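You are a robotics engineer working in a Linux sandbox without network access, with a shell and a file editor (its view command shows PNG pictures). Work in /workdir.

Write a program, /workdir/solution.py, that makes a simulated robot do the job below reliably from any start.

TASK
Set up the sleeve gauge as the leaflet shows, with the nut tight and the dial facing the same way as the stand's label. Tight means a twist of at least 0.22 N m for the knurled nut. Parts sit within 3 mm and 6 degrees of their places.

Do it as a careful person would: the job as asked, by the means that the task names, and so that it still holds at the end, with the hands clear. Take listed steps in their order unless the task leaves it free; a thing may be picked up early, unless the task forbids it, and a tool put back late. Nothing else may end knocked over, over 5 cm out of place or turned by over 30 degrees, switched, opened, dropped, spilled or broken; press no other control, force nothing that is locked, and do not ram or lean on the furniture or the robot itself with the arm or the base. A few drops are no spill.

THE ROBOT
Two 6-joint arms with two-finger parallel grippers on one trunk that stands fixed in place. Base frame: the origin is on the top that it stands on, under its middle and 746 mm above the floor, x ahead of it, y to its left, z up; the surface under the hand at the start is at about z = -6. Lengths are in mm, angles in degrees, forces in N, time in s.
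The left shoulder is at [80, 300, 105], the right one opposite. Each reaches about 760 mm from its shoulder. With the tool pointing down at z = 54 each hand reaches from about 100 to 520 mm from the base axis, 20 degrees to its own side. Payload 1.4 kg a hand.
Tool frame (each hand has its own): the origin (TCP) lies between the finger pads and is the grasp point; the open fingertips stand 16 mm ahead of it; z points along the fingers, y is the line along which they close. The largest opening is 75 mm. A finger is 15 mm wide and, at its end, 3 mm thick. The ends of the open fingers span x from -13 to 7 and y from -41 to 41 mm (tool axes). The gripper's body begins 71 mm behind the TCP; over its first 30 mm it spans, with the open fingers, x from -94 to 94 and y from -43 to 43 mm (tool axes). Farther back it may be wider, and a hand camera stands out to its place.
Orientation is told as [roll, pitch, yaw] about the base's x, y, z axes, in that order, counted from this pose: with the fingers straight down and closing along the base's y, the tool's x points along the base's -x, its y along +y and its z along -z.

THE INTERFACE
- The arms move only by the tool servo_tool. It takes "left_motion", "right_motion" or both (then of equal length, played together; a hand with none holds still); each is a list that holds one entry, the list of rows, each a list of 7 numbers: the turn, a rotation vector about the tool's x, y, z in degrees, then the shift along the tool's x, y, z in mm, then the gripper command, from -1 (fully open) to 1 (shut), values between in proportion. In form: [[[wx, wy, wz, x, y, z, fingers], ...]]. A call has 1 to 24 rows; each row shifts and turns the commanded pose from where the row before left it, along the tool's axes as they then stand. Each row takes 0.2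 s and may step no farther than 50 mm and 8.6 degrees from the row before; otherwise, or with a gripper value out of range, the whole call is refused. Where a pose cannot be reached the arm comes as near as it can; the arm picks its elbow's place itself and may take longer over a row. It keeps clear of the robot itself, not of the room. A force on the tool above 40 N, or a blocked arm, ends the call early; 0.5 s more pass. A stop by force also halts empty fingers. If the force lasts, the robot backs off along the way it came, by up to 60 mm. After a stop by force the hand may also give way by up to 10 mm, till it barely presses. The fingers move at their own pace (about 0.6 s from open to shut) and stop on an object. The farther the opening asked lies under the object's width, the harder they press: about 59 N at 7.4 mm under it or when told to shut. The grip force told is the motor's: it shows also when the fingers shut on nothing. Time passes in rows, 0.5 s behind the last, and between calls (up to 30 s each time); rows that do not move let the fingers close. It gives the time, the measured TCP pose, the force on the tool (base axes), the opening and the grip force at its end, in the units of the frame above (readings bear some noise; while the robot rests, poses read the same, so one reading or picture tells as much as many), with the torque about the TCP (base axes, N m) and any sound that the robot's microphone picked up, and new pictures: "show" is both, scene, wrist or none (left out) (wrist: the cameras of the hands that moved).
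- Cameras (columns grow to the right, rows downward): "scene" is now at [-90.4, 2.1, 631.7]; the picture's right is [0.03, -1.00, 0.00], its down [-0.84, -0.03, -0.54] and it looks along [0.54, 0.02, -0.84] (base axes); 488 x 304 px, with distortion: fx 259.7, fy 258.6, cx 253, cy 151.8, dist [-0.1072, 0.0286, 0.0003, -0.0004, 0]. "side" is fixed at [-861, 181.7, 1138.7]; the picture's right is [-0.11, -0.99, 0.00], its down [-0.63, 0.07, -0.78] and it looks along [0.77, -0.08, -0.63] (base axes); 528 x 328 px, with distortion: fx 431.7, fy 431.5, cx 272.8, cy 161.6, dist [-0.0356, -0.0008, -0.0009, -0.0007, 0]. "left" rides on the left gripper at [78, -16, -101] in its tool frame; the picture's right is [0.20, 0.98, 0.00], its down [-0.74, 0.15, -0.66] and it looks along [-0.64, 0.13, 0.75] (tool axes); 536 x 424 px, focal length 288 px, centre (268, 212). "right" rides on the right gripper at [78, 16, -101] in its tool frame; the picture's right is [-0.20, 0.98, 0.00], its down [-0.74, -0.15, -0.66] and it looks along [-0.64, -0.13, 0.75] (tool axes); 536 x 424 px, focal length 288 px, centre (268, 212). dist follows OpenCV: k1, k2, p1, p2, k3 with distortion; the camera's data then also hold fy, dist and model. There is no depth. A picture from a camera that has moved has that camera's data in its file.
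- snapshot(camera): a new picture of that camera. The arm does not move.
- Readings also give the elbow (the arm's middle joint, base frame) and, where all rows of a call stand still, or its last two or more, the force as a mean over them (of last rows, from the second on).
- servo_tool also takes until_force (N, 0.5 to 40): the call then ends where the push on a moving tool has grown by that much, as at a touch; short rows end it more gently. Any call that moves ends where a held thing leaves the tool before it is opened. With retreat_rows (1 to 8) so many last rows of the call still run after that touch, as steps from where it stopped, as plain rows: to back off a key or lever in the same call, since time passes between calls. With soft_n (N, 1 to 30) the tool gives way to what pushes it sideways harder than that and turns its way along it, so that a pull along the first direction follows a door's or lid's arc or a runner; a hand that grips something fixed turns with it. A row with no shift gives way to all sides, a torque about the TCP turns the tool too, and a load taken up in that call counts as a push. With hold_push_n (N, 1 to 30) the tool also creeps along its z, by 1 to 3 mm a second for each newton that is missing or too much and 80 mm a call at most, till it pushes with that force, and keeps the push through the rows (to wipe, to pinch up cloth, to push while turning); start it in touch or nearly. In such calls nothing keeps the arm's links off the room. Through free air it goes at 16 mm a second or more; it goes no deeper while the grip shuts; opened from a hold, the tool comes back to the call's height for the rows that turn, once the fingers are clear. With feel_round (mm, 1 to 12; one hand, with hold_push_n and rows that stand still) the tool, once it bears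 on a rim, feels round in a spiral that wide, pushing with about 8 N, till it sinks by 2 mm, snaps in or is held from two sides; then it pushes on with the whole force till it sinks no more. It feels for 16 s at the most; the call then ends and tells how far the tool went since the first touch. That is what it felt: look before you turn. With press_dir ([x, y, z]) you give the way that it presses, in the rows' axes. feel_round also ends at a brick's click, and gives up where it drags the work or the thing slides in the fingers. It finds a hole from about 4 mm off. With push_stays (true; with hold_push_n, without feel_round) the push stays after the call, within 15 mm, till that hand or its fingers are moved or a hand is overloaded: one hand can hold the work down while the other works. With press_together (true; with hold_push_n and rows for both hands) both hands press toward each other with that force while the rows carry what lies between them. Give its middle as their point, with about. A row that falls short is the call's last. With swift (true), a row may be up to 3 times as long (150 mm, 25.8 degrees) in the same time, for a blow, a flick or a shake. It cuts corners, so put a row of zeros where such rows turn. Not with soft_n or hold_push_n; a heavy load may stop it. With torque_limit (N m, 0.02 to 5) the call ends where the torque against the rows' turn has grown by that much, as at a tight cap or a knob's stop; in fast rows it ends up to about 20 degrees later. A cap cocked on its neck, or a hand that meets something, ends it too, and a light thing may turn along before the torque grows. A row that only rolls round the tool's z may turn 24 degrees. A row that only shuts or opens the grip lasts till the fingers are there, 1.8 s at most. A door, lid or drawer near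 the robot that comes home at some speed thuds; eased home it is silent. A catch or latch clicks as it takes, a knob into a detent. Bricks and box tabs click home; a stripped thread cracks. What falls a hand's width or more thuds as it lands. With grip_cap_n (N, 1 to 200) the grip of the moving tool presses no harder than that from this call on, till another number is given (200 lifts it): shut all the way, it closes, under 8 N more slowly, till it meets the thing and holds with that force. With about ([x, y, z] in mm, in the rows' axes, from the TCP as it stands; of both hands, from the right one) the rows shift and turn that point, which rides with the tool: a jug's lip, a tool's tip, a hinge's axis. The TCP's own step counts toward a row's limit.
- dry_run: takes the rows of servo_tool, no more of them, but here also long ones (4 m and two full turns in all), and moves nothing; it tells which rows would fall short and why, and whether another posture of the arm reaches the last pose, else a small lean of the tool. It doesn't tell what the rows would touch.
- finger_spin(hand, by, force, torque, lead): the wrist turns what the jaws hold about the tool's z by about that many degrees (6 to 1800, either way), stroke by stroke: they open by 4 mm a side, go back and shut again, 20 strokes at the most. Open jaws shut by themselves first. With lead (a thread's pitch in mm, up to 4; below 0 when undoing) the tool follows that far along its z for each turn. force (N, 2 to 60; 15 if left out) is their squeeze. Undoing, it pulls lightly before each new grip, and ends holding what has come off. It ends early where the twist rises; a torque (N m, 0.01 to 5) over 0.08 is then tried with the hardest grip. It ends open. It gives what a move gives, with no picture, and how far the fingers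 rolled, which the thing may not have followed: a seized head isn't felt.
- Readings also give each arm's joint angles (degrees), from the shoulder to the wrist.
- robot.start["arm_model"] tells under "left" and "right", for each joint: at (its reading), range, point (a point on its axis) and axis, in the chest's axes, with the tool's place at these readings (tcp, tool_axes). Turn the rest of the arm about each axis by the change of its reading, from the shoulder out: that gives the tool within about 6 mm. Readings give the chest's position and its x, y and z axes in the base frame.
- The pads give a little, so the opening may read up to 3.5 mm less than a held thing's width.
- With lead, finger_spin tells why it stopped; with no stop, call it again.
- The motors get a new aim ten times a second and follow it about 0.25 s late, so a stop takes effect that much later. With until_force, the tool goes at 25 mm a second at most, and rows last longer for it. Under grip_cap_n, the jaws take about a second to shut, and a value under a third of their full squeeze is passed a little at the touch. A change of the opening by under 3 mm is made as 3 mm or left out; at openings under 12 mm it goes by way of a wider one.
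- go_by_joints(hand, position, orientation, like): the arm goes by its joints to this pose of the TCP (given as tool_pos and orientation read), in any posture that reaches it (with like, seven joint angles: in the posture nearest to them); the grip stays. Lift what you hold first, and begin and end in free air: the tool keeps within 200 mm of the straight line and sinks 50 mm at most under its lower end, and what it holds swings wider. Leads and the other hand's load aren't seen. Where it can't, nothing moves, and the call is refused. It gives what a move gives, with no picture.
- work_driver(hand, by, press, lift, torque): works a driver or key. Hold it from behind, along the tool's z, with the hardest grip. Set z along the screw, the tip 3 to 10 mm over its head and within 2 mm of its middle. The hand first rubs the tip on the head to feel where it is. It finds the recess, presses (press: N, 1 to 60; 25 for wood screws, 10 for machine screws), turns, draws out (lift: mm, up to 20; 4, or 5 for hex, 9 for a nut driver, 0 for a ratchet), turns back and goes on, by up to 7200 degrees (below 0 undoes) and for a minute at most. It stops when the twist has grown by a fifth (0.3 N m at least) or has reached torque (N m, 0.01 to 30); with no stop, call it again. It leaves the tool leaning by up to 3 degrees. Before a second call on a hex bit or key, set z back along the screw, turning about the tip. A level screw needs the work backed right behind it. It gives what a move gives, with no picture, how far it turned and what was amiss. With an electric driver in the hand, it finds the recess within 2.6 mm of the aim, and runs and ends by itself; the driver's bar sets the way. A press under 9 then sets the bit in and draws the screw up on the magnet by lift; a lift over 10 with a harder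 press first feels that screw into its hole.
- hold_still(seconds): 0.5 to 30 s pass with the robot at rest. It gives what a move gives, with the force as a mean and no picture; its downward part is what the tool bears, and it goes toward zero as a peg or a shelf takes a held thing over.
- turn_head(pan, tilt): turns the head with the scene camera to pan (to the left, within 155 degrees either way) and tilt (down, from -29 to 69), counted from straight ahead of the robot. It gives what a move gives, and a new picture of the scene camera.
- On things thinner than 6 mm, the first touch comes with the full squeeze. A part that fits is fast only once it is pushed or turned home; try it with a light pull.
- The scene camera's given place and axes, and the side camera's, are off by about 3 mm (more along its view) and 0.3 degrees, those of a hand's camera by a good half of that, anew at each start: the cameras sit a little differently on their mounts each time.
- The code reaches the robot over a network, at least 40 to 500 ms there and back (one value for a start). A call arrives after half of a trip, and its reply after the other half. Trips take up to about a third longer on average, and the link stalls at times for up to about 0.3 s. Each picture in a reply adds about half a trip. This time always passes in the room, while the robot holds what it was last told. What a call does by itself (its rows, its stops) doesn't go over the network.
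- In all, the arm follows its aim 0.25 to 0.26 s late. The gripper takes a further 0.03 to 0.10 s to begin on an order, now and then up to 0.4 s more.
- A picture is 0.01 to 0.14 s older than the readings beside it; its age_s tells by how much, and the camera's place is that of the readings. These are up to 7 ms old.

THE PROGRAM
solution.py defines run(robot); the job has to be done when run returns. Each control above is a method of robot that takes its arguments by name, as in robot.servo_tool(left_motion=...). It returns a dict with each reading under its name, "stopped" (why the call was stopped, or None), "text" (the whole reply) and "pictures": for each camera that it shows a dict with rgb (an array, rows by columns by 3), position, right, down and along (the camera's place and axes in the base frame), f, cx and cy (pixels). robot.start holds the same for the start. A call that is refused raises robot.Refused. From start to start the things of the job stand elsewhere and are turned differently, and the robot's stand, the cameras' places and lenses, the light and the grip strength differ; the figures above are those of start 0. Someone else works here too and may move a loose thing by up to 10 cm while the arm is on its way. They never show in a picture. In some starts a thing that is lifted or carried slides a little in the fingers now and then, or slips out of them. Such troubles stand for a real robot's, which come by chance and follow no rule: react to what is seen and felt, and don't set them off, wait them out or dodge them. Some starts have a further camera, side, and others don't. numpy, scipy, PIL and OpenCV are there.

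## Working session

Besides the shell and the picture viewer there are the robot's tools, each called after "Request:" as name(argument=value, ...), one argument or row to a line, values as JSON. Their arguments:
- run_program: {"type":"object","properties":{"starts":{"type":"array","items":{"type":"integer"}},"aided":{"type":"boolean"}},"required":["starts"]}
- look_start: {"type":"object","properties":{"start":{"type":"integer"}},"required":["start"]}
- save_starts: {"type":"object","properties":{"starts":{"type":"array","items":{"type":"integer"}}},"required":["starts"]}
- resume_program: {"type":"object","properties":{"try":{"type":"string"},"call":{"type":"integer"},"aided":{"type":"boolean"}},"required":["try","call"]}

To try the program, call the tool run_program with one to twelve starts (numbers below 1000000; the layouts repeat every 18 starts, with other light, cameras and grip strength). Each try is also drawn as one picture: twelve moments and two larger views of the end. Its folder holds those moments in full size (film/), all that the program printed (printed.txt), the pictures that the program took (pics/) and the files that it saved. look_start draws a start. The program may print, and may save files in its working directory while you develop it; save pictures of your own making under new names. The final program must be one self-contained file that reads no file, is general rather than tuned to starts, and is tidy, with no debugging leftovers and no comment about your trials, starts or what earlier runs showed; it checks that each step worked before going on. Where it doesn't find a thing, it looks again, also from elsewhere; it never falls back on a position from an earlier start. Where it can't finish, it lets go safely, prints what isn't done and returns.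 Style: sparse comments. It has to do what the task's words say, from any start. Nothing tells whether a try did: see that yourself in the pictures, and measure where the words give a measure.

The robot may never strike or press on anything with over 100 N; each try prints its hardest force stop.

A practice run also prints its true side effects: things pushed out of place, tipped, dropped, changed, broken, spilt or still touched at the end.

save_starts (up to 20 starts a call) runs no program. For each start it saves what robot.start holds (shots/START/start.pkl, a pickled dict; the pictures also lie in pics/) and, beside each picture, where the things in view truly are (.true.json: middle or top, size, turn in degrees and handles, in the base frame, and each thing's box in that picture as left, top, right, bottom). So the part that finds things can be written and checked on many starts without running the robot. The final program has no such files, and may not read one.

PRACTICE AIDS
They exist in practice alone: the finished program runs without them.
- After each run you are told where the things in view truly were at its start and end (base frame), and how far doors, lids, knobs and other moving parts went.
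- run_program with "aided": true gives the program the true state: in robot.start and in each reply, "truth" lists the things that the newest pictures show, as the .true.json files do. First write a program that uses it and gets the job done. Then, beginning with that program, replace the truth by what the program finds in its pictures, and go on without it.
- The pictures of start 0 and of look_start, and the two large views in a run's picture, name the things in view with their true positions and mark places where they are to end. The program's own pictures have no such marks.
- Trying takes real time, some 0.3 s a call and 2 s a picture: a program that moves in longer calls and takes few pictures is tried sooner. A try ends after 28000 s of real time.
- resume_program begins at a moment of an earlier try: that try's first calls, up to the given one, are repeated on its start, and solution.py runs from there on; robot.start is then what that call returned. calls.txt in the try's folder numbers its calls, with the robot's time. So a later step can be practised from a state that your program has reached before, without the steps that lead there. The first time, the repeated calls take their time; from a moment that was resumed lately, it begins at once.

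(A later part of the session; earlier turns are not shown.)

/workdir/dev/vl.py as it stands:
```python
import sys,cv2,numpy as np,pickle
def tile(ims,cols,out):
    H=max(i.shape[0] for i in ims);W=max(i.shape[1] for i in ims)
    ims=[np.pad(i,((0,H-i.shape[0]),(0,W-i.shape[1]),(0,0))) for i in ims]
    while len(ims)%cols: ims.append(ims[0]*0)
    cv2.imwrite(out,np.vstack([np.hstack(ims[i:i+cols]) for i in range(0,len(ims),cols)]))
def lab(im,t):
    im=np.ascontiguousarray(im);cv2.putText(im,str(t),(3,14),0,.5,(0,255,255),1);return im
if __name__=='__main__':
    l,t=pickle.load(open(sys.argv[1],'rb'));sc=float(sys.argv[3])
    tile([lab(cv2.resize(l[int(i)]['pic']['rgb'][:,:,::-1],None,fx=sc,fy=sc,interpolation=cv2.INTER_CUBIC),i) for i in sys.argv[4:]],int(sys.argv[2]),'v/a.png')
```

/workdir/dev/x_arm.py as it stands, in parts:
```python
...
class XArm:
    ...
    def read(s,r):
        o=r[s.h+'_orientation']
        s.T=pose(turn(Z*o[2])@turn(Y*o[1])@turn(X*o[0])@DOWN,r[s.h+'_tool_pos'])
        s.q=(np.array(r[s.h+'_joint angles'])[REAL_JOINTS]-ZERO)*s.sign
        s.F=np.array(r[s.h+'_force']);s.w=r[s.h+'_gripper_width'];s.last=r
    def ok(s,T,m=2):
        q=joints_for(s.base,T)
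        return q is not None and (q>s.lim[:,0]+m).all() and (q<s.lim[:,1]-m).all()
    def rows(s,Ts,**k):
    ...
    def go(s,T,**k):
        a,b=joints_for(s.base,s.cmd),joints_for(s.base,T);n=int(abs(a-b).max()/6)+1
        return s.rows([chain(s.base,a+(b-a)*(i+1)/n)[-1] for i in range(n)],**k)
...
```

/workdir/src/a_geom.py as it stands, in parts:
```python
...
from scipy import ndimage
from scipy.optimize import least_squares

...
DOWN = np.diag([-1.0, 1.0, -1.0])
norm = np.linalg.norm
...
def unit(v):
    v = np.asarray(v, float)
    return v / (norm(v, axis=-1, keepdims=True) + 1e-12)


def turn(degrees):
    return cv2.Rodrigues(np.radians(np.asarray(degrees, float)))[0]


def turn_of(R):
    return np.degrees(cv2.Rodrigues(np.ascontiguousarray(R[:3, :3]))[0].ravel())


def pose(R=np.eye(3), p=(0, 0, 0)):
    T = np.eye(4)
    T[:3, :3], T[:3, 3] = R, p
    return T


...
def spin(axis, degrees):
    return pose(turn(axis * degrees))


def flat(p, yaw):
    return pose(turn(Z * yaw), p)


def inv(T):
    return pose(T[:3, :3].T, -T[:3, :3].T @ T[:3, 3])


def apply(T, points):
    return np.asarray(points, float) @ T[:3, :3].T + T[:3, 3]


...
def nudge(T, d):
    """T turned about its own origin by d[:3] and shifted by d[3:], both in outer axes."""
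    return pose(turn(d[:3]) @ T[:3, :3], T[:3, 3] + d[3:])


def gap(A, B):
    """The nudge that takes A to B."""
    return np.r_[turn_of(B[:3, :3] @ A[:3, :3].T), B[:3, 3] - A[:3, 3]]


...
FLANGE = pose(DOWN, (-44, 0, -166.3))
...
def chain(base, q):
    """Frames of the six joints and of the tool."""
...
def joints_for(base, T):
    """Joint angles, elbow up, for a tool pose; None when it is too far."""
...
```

View /workdir/v/a.png

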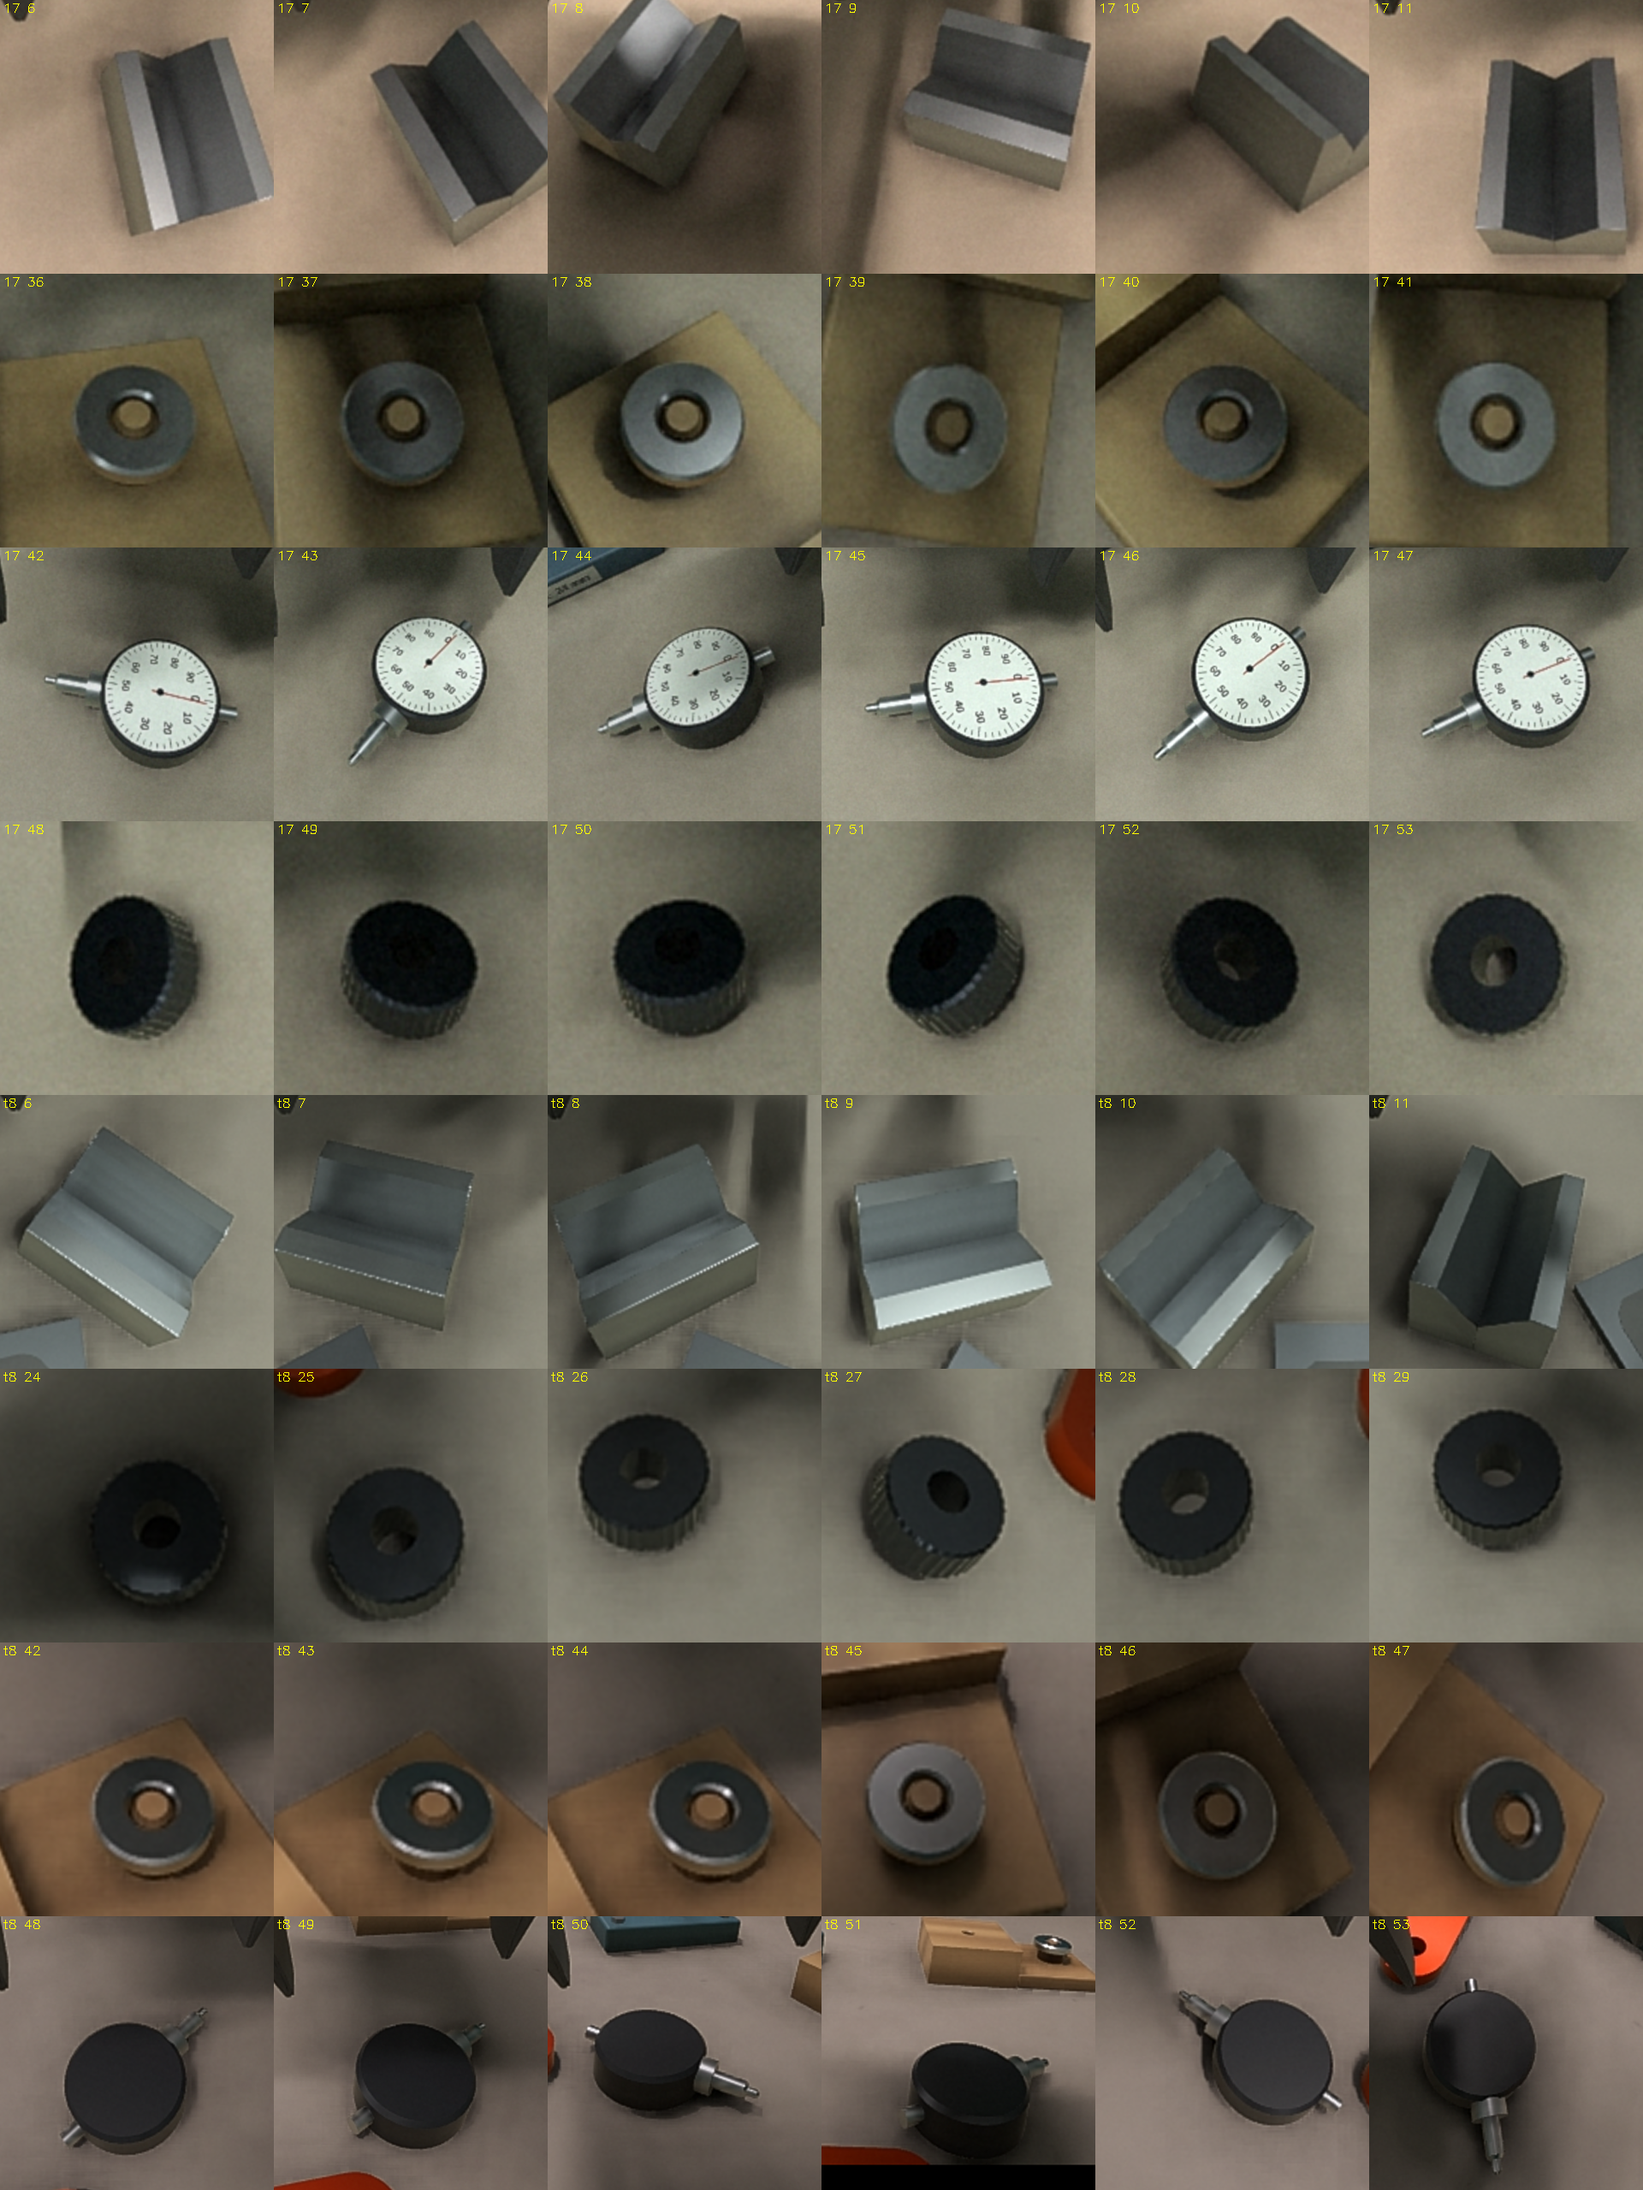

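```bash
cd /workdir; cat > src/b_shape.py <<'E'


# ------------------------------------------------------------ part models

class Shape:
    """Sampled edges (point, tangent, two face normals, weight as a crease, weight as an outline)
    and the convex solids that can hide them."""

    def __init__(self, edges, solids):
        self.edges, self.solids = np.array(edges, float).reshape(-1, 14), solids
        self.planes = [np.unique(ConvexHull(s).equations.round(5), axis=0) for s in solids]
        self.corners = np.vstack(solids) if solids else np.zeros((0, 3))

    def __add__(self, other):
        return Shape(np.vstack([self.edges, other.edges]), self.solids + other.solids)

    def moved(self, T):
        e = self.edges.copy()
        e[:, :12] = (e[:, :12].reshape(-1, 3) @ T[:3, :3].T).reshape(-1, 12)
        e[:, :3] += T[:3, 3]
        return Shape(e, [apply(T, s) for s in self.solids])

    def hides(self, points, eye, grow=-0.3):
        hidden = np.zeros(len(points), bool)
        for planes in self.planes:
            outside = points @ planes[:, :3].T + planes[:, 3] - grow
            rate = (eye - points) @ planes[:, :3].T
            at = -outside / np.where(abs(rate) < 1e-9, 1e-9, rate)
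            enter = np.where(rate < 0, at, 0).max(1, initial=0)
            leave = np.where(rate >= 0, at, 1).min(1, initial=1)
            hidden |= enter < leave
        return hidden

    def visible(self, eye):
        """Points, tangents, weights and outline flags of the edges seen from eye."""
        e = self.edges
        ray = eye - e[:, :3]
        a, b = (ray * e[:, 6:9]).sum(1) > 0, (ray * e[:, 9:12]).sum(1) > 0
        weight = np.where(a ^ b, e[:, 13], e[:, 12] * (a & b))
        keep = np.flatnonzero(weight > 0)
        keep = keep[~self.hides(e[keep, :3], eye)]
        return e[keep, :3], e[keep, 3:6], weight[keep], (a ^ b)[keep]


def edge(p, q, n1, n2, crease=0.6, outline=1.0, step=1.5):
    p, q = np.asarray(p, float), np.asarray(q, float)
    n = max(1, round(norm(q - p) / step))
    rest = np.r_[unit(q - p), n1, n2, crease, outline]
    return [np.r_[p + (q - p) * (i + 0.5) / n, rest] for i in range(n)]


def circle(radius, count, z=0.0):
    a = np.arange(count) * 2 * np.pi / count
    return np.c_[radius * np.cos(a), radius * np.sin(a), np.full(count, z)]


def lathe(*profile):
    """A turned part from its (radius, height) profile: up the outside, then down the bore."""
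    P = np.array(profile, float)
    step = np.roll(P, -1, 0) - P
    normals = unit(np.c_[step[:, 1], -step[:, 0]])
    edges, solids = [], []
    for (r, z), (dr, dz), n, before in zip(P, step, normals, np.roll(normals, 1, 0)):
        if r == 0:
            continue
        for u in circle(1, max(12, round(r * 4.2))):
            edges.append(np.r_[u * r + Z * z, -u[1], u[0], 0, u * before[0] + Z * before[1],
                               u * n[0] + Z * n[1], 0.6, 1.0])
        if dz > 0:
            solids.append(np.vstack([circle(r, 20, z), circle(r + dr, 20, z + dz)]))
        if dz > 1.4:
            ring = circle(1, 96)
            for i in range(0, 96, 2):
                edges += edge(ring[i] * r + Z * z, ring[i] * (r + dr) + Z * (z + dz),
                              ring[i - 1] * n[0] + Z * n[1], ring[i + 1] * n[0] + Z * n[1], 0)
    return Shape(edges, solids)


def prism(outline, z0, z1, pieces=None):
    """An anticlockwise outline drawn up from z0 to z1; pieces lists its convex parts."""
    P = np.c_[np.array(outline, float)[:, :2], np.zeros(len(outline))]
    Q = np.roll(P, -1, 0)
    normals = unit(np.cross(Q - P, Z))
    edges = []
    for p, q, n, before in zip(P, Q, normals, np.roll(normals, 1, 0)):
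        edges += edge(p + Z * z0, q + Z * z0, n, -Z) + edge(p + Z * z1, q + Z * z1, n, Z)
        edges += edge(p + Z * z0, p + Z * z1, n, before, 0.6 * (n @ before < 0.85))
    pieces = pieces or [list(range(len(P)))]
    return Shape(edges, [np.vstack([P[i] + Z * z0, P[i] + Z * z1]) for i in pieces])


def box(x, y, length, width, z0, z1):
    return prism(np.array([[-1, -1], [1, -1], [1, 1], [-1, 1]]) * [length / 2, width / 2] + [x, y], z0, z1)
E
sed -i 's/^from scipy.optimize import least_squares/from scipy.optimize import least_squares\nfrom scipy.spatial import ConvexHull/' src/a_geom.py
cat > dev/lib.py <<'E'
import sys,pickle,glob,time,os
sys.path[:0]=['/workdir/dev']
for _f in sorted(glob.glob('/workdir/src/*.py')): exec(compile(open(_f).read(),_f,'exec'))
from vl import tile,lab
np.set_printoptions(precision=2,suppress=True,linewidth=170)
def campose(p): return pose(np.array([p['right'],p['down'],p['along']]).T,p['position'])
def load(r): return pickle.load(open(f'/workdir/runs/{r}/log.pkl','rb'))
E
cat > dev/t2.py <<'E'
from lib import *
l,t=load('005_start8')
ims=[]
for i in (0,2,4,30,32,34):
    p=l[i]['pic'];C=campose(p)
    K=np.array([[p['f'],0,p['cx']],[0,p['f'],p['cy']],[0,0,1]])
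    H=K@inv(C)[:3]@np.array([[0,-.5,400],[-.5,0,220],[0,0,12],[0,0,1]])
    ims.append(lab(cv2.warpPerspective(p['rgb'][:,:,::-1].copy(),H,(640,400),flags=cv2.WARP_INVERSE_MAP|cv2.INTER_CUBIC),i))
for i in (1,31,33): ims.append(cv2.resize(l[i]['pic']['rgb'][:250,60:460,::-1],None,fx=1.6,fy=1.6,interpolation=cv2.INTER_CUBIC)[::-1,::-1])
tile(ims,3,'v/a.png')
print(inv(l[0]['T'])@campose(l[0]['pic']),inv(l[30]['T'])@campose(l[30]['pic']),sep='\n')
E
python3 dev/t2.py
```

```text
[[  0.2   -0.74  -0.64  77.58]
 [  0.98   0.15   0.13 -15.74]
 [ -0.    -0.66   0.75 -99.9 ]
 [  0.     0.     0.     1.  ]]
[[  -0.2    -0.74   -0.64   78.17]
 [   0.98   -0.15   -0.13   17.03]
 [   0.     -0.66    0.75 -100.18]
 [   0.      0.      0.      1.  ]]
```

View /workdir/v/a.png

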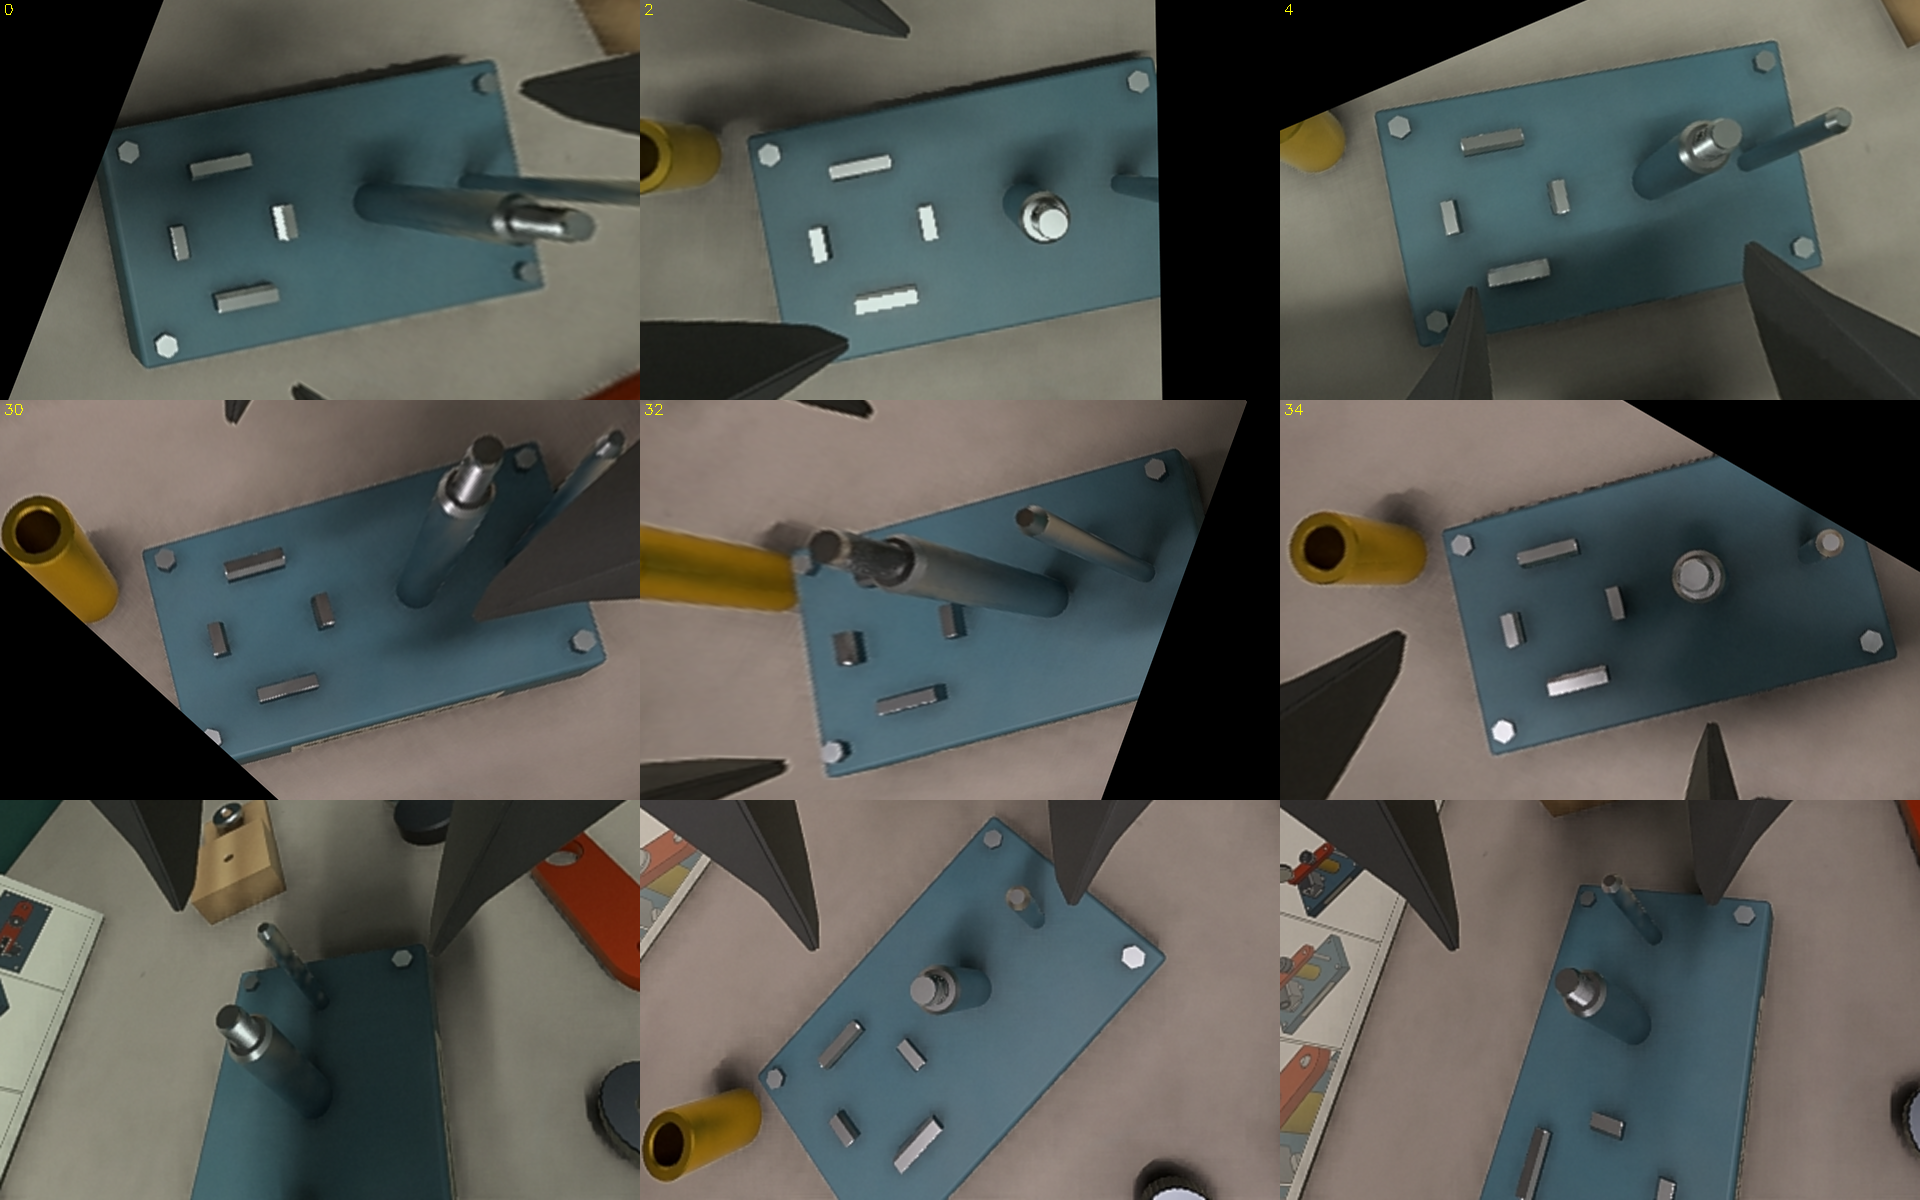

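```bash
cd /workdir; cat > dev/x_grip.py <<'E'
def run(robot):
    A={h:XArm(robot,h) for h in ('left','right')};log=[]
    L,R=A['left'],A['right']
    def snap(a,tag):
        r=robot.hold_still(seconds=.5);L.read(r);R.read(r);o=L if a is R else R
        p=robot.snapshot(camera=a.h)['pictures'][a.h]
        log.append(dict(h=a.h,tag=tag,q=a.q.copy(),T=a.T.copy(),cmd=a.cmd.copy(),pic=p,w=a.w,oT=o.T.copy(),oq=o.q.copy(),ow=o.w))
    for h,a in A.items():
        a.go(flat([380,a.base[1]*1.55,70],90*np.sign(a.base[1]))@pose(DOWN)@spin(Y,20))
        for g in (1,.5,0,-.5,-1):
            a.g=g;a.rows([a.cmd]*3);snap(a,'g');print(g,a.w)
        a.go(chain(a.base,np.array([0,-15,15,-15,0,0.]))[-1])
    # right hand shown to the left camera
    L.go(flat([230,190,190],-90)@pose(DOWN)@spin(Y,-62))
    for q6 in (-110,-90,-45,0,45,90,110):
        T=flat([215,-30,170],0)@pose(DOWN)@spin(Y,-15);T=T@inv(FLANGE)@spin(Z,q6+50)@FLANGE
        print(R.ok(T),joints_for(R.base,T))
        if R.ok(T,0): R.go(T);snap(L,'o')
    R.go(chain(R.base,np.array([0,-15,15,-15,0,0.]))[-1]);snap(L,'o')
    pickle.dump((log,{}),open('log.pkl','wb'))
E
cat src/a_geom.py dev/x_arm.py dev/x_grip.py > solution.py
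cat > dev/t3.py <<'E'
from lib import *
ims=[]
for h in('left','right'):
  M=[]
  for s in range(18):
    d=pickle.load(open(f'shots/{s}/start.pkl','rb'));o=d[h+'_orientation']
    T=pose(turn(Z*o[2])@turn(Y*o[1])@turn(X*o[0])@DOWN,d[h+'_tool_pos']);p=d['pictures'][h]
    M.append(inv(T)@campose(p))
    if h=='left':
        im=cv2.resize(p['rgb'][140:200,160:220,::-1],None,fx=3,fy=3,interpolation=cv2.INTER_CUBIC);im[36]=255;im[:,75]=255;ims.append(im)
  G=np.array([gap(M[0],m) for m in M]);print(G.std(0));m=nudge(M[0],G.mean(0));print(m.round(4).tolist(),turn_of(m))
tile(ims,9,'v/b.png')
E
python3 dev/t3.py
```

```text
[0.05 0.04 0.06 0.15 0.14 0.18]
[[0.2027, -0.7386, -0.643, 77.6028], [0.9792, 0.1528, 0.1332, -15.7133], [-0.0001, -0.6565, 0.7542, -99.9297], [0.0, 0.0, 0.0, 1.0]] [-34.35 -27.96  74.71]
[0.06 0.05 0.05 0.13 0.13 0.14]
[[-0.2029, -0.7384, -0.6431, 78.1321], [0.9792, -0.1531, -0.1332, 16.9101], [-0.0001, -0.6567, 0.7542, -100.2494], [0.0, 0.0, 0.0, 1.0]] [-29.51 -36.24  96.82]
```

Request:
run_program(
  starts=[1],
  aided=true,
)

```text
start 1: the program ran to its end; ended at 87 s after 57 calls; force stops 0; side effects: none; picture: runs/006_start1/film.png
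truly, at the start (base frame, mm): vee block middle [151.0, -7.0, 6.0], turned 123.0 degrees; test sleeve middle [260.0, 383.0, 20.0], turned -95.0 degrees; brass spacer middle [280.0, 213.0, 19.0], turned -66.0 degrees; gauge arm middle [144.0, -155.0, -3.0], turned 109.0 degrees; thick washer middle [355.0, -251.0, 16.0], turned -95.0 degrees; dial gauge middle [426.0, 20.0, 0.0], turned 89.0 degrees; knurled nut middle [432.0, 141.0, 0.0], turned 36.0 degrees; dial holder middle [358.0, -211.0, 6.0], turned -95.0 degrees; sleeve rest middle [260.0, 383.0, 2.0], turned -95.0 degrees; leaflet middle [622.0, 92.0, 124.0], turned -89.0 degrees
truly, at the end (base frame, mm): vee block middle [151.0, -7.0, 6.0], turned 123.0 degrees; test sleeve middle [260.0, 383.0, 20.0], turned -95.0 degrees; brass spacer middle [280.0, 213.0, 19.0], turned -66.0 degrees; gauge arm middle [144.0, -155.0, -3.0], turned 109.0 degrees; thick washer middle [355.0, -251.0, 16.0], turned -95.0 degrees; dial gauge middle [426.0, 20.0, 0.0], turned 89.0 degrees; knurled nut middle [432.0, 141.0, 0.0], turned 36.0 degrees; dial holder middle [358.0, -211.0, 6.0], turned -95.0 degrees; sleeve rest middle [260.0, 383.0, 2.0], turned -95.0 degrees; leaflet middle [622.0, 92.0, 124.0], turned -89.0 degrees
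1 0.0
0.5 19.0
0 38.0
-0.5 56.0
-1 75.0
1 0.0
0.5 19.0
0 37.0
-0.5 56.0
-1 75.0
False [  60.21    7.36   -4.67  -10.27  -12.98 -119.35]
True [ 60.21   7.36  -4.67 -10.27 -12.98 -99.35]
True [ 60.21   7.36  -4.67 -10.27 -12.98 -54.35]
True [ 60.21   7.36  -4.67 -10.27 -12.98  -9.35]
True [ 60.21   7.36  -4.67 -10.27 -12.98  35.65]
True [ 60.21   7.36  -4.67 -10.27 -12.98  80.65]
True [ 60.21   7.36  -4.67 -10.27 -12.98 100.65]
```

View /workdir/v/b.png

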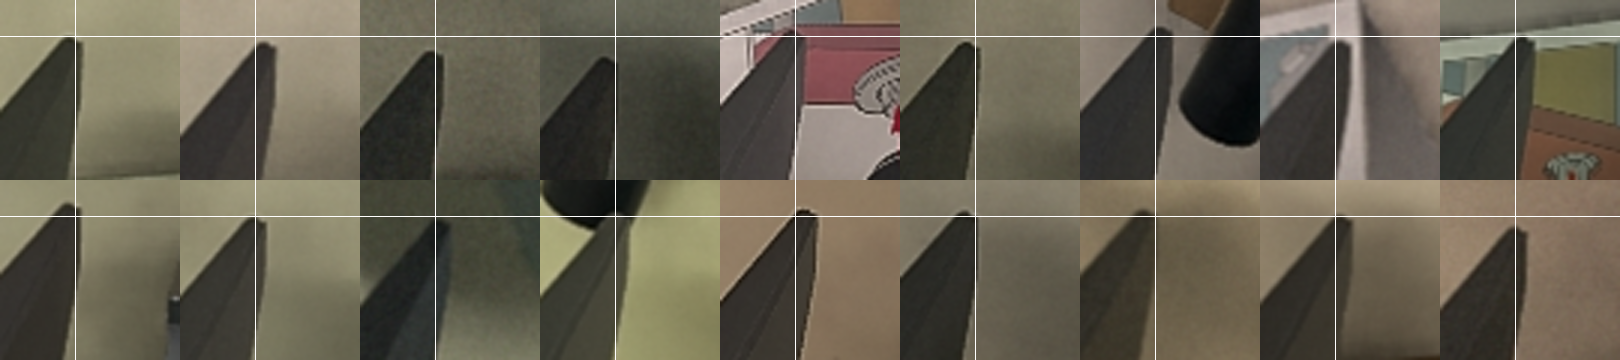

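```bash
cd /workdir; cat > dev/t4.py <<'E'
from lib import *
l,_=load('006_start1')
def g(i,sc):
    im=(255*(l[i]['pic']['rgb'][:,:,::-1]/255.)**.6).astype(np.uint8)
    return lab(cv2.resize(im,None,fx=sc,fy=sc,interpolation=cv2.INTER_CUBIC),i)
tile([g(i,1.75) for i in (0,4,5,9)],2,'v/a.png')
tile([g(i,1.1)[::-1,::-1] for i in range(10,16)],3,'v/b.png')
E
python3 dev/t4.py
```

```text
(no output)
```

View /workdir/v/a.png

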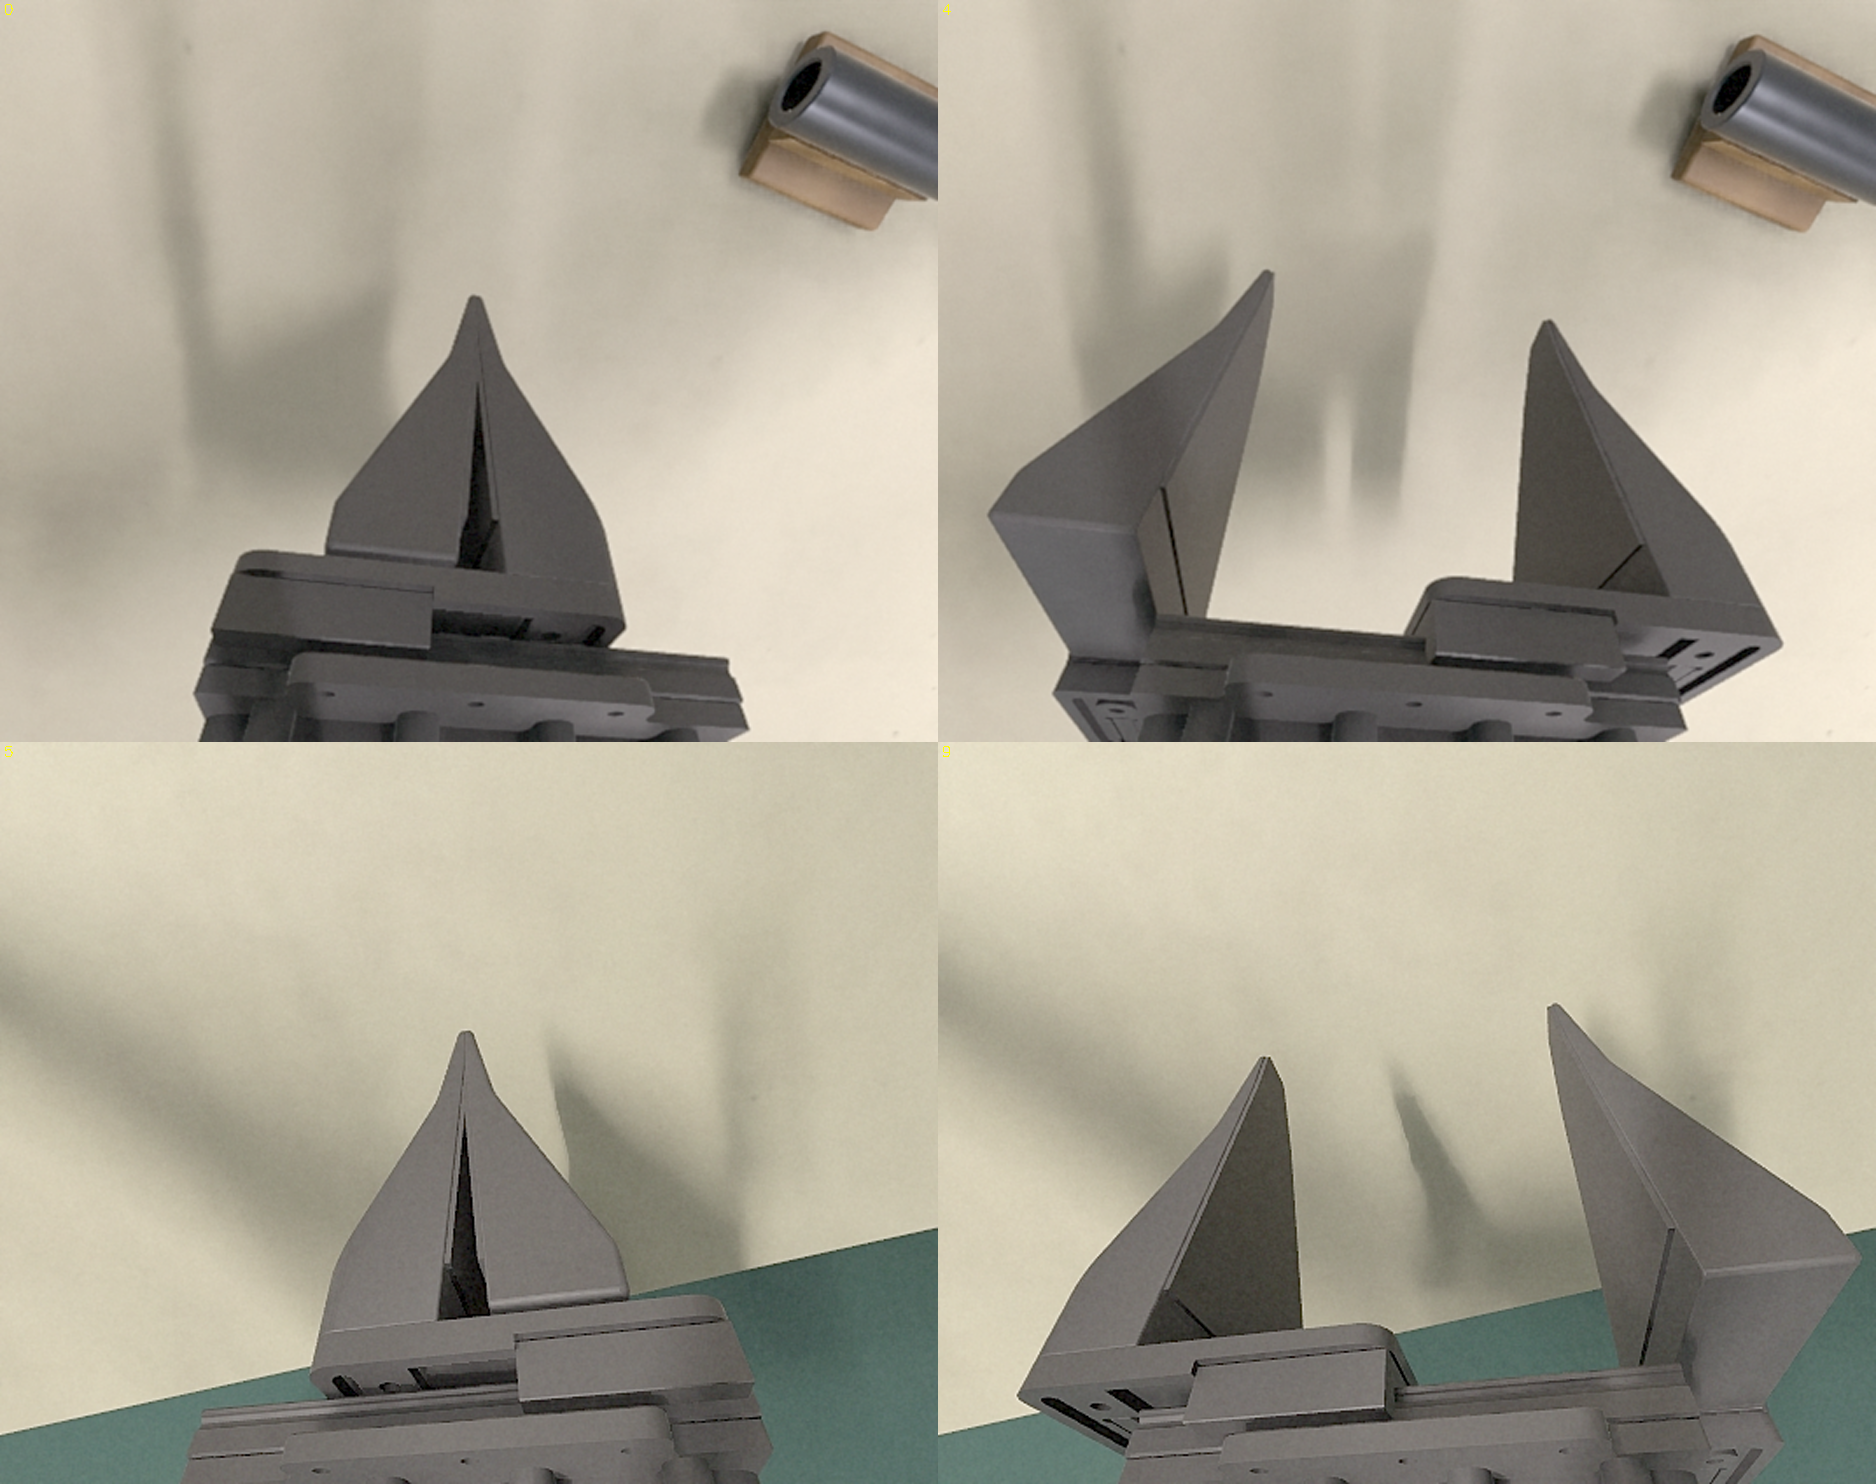

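View /workdir/v/b.png

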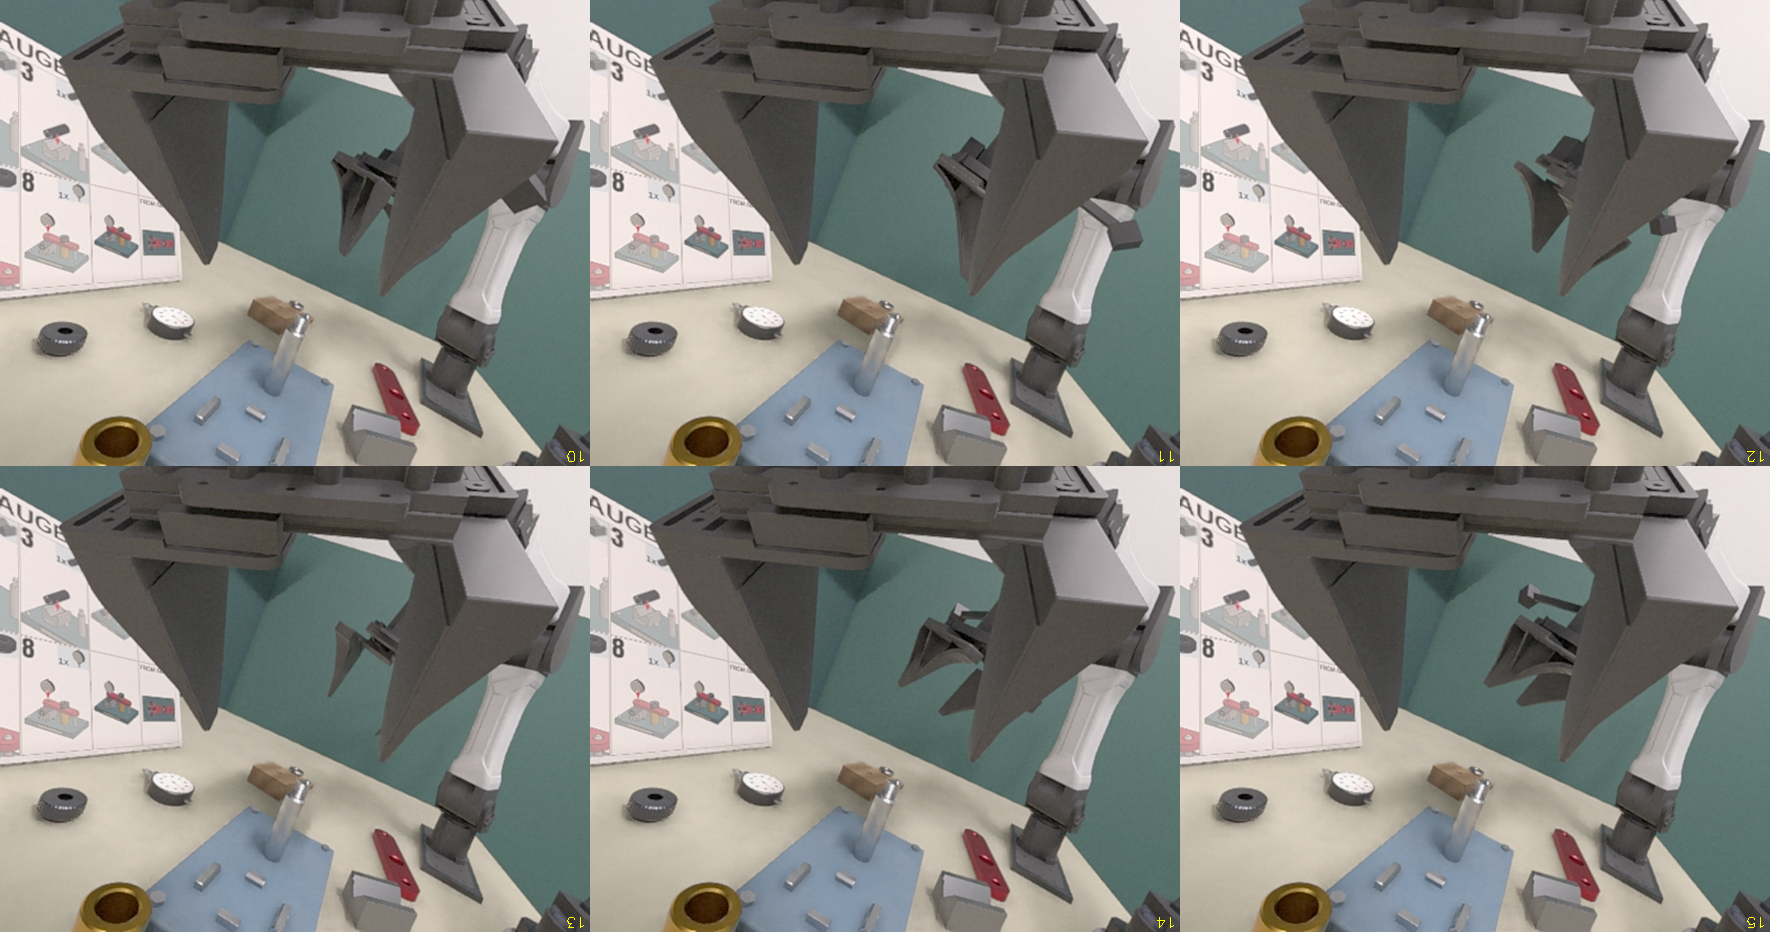

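```bash
cd /workdir; cat > dev/t5.py <<'E'
from lib import *
l,_=load('006_start1')
def tri(i,pairs,sg):
    M=inv(l[i]['T'])@campose(l[i]['pic'])
    ray=lambda p:unit(M[:3,:3]@[((p[0]+.5)/1.75-268)/288.5,((p[1]+.5)/1.75-212)/288.5,1])
    for a,b in pairs:
        if a is None:
            o=M[:3,3]-Y*37.5*sg;d=ray(b);p=o+d*(0-o[1])/d[1]
            for k in range(5): p=o+d*(sg*max(0,(0-p[2])*.05)-o[1])/d[1]
            print('  plane',p);continue
        A=np.zeros((3,3));B=np.zeros(3);L=[]
        for p,o in((a,M[:3,3]),(b,M[:3,3]-Y*37.5*sg)):
            P=np.eye(3)-np.outer(ray(p),ray(p));A+=P;B+=P@o;L.append((P,o))
        x=np.linalg.solve(A,B);print(x,round(norm(L[0][0]@(x-L[0][1])),2))
print('left A');tri(0,[((470,297),(327,270)),((450,356),(280,328)),((336,500),(82,472)),((326,551),(50,516)),((470,517),(226,488)),(None,(335,272)),(None,(336,300)),(None,(320,390)),(None,(295,500)),(None,(268,615)),(None,(226,488))],-1)
print('left B');tri(0,[((481,297),(614,321)),((505,367),(657,388)),((590,497),(778,522)),((603,528),(797,555)),((625,627),(845,643)),((240,555),(490,582)),((497,520),(703,546)),(None,(608,321)),(None,(593,345)),(None,(586,385)),(None,(580,480)),(None,(575,580))],1)
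print('right A');tri(5,[((472,290),(620,263)),((495,352),(672,317)),((615,500),(885,467)),((629,552),(923,516)),(None,(610,268)),(None,(610,295)),(None,(680,622))],1)
print('right B');tri(5,[((460,290),(325,316)),((437,362),(285,383)),((342,512),(145,535)),((310,630),(80,653)),(None,(332,316)),(None,(345,342)),(None,(365,582))],-1)
E
python3 dev/t5.py
```

```text
left A
[ 5.86 -0.1  14.44] 0.25
[  5.54  -4.78 -11.28] 0.12
[  5.91 -22.28 -52.65] 0.1
[  6.21 -22.   -60.98] 0.43
[  8.17  -0.85 -54.22] 0.06
  plane [-0.94  0.   25.51]
  plane [-12.71   0.    28.93]
  plane [-30.77   0.     8.16]
  plane [-48.5   -0.9  -17.96]
  plane [-65.89  -2.1  -41.93]
  plane [  3.1   -2.54 -50.8 ]
left B
[ 6.45  2.69 13.78] 0.09
[  5.37   8.14 -11.55] 0.35
[  6.9   21.37 -46.69] 0.14
[  5.76  23.07 -52.3 ] 0.38
[  5.46  23.33 -67.93] 0.27
[  3.37 -34.18 -62.09] 0.16
[  5.64   4.26 -52.82] 0.19
  plane [ 7.46 -0.   11.48]
  plane [-2.65  0.   13.63]
  plane [-11.88  -0.     6.59]
  plane [-28.91   0.7  -14.08]
  plane [-45.59   1.72 -34.5 ]
right A
[ 9.58  3.67 11.81] 0.07
[  9.88   8.57 -14.29] 0.67
[ 10.21  25.48 -55.39] 0.09
[  9.91  25.61 -63.43] 0.34
  plane [12.58  0.    5.63]
  plane [4.34 0.   6.55]
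  plane [-48.15   2.55 -50.95]
right B
[ 9.3   0.48 12.71] 0.24
[  6.63  -5.33 -10.92] 0.41
[  9.67 -19.2  -51.13] 0.11
[  8.84 -20.56 -70.17] 0.15
  plane [ 5.6  -0.   17.64]
  plane [-4.31  0.   18.17]
  plane [-50.04  -1.64 -32.71]
```

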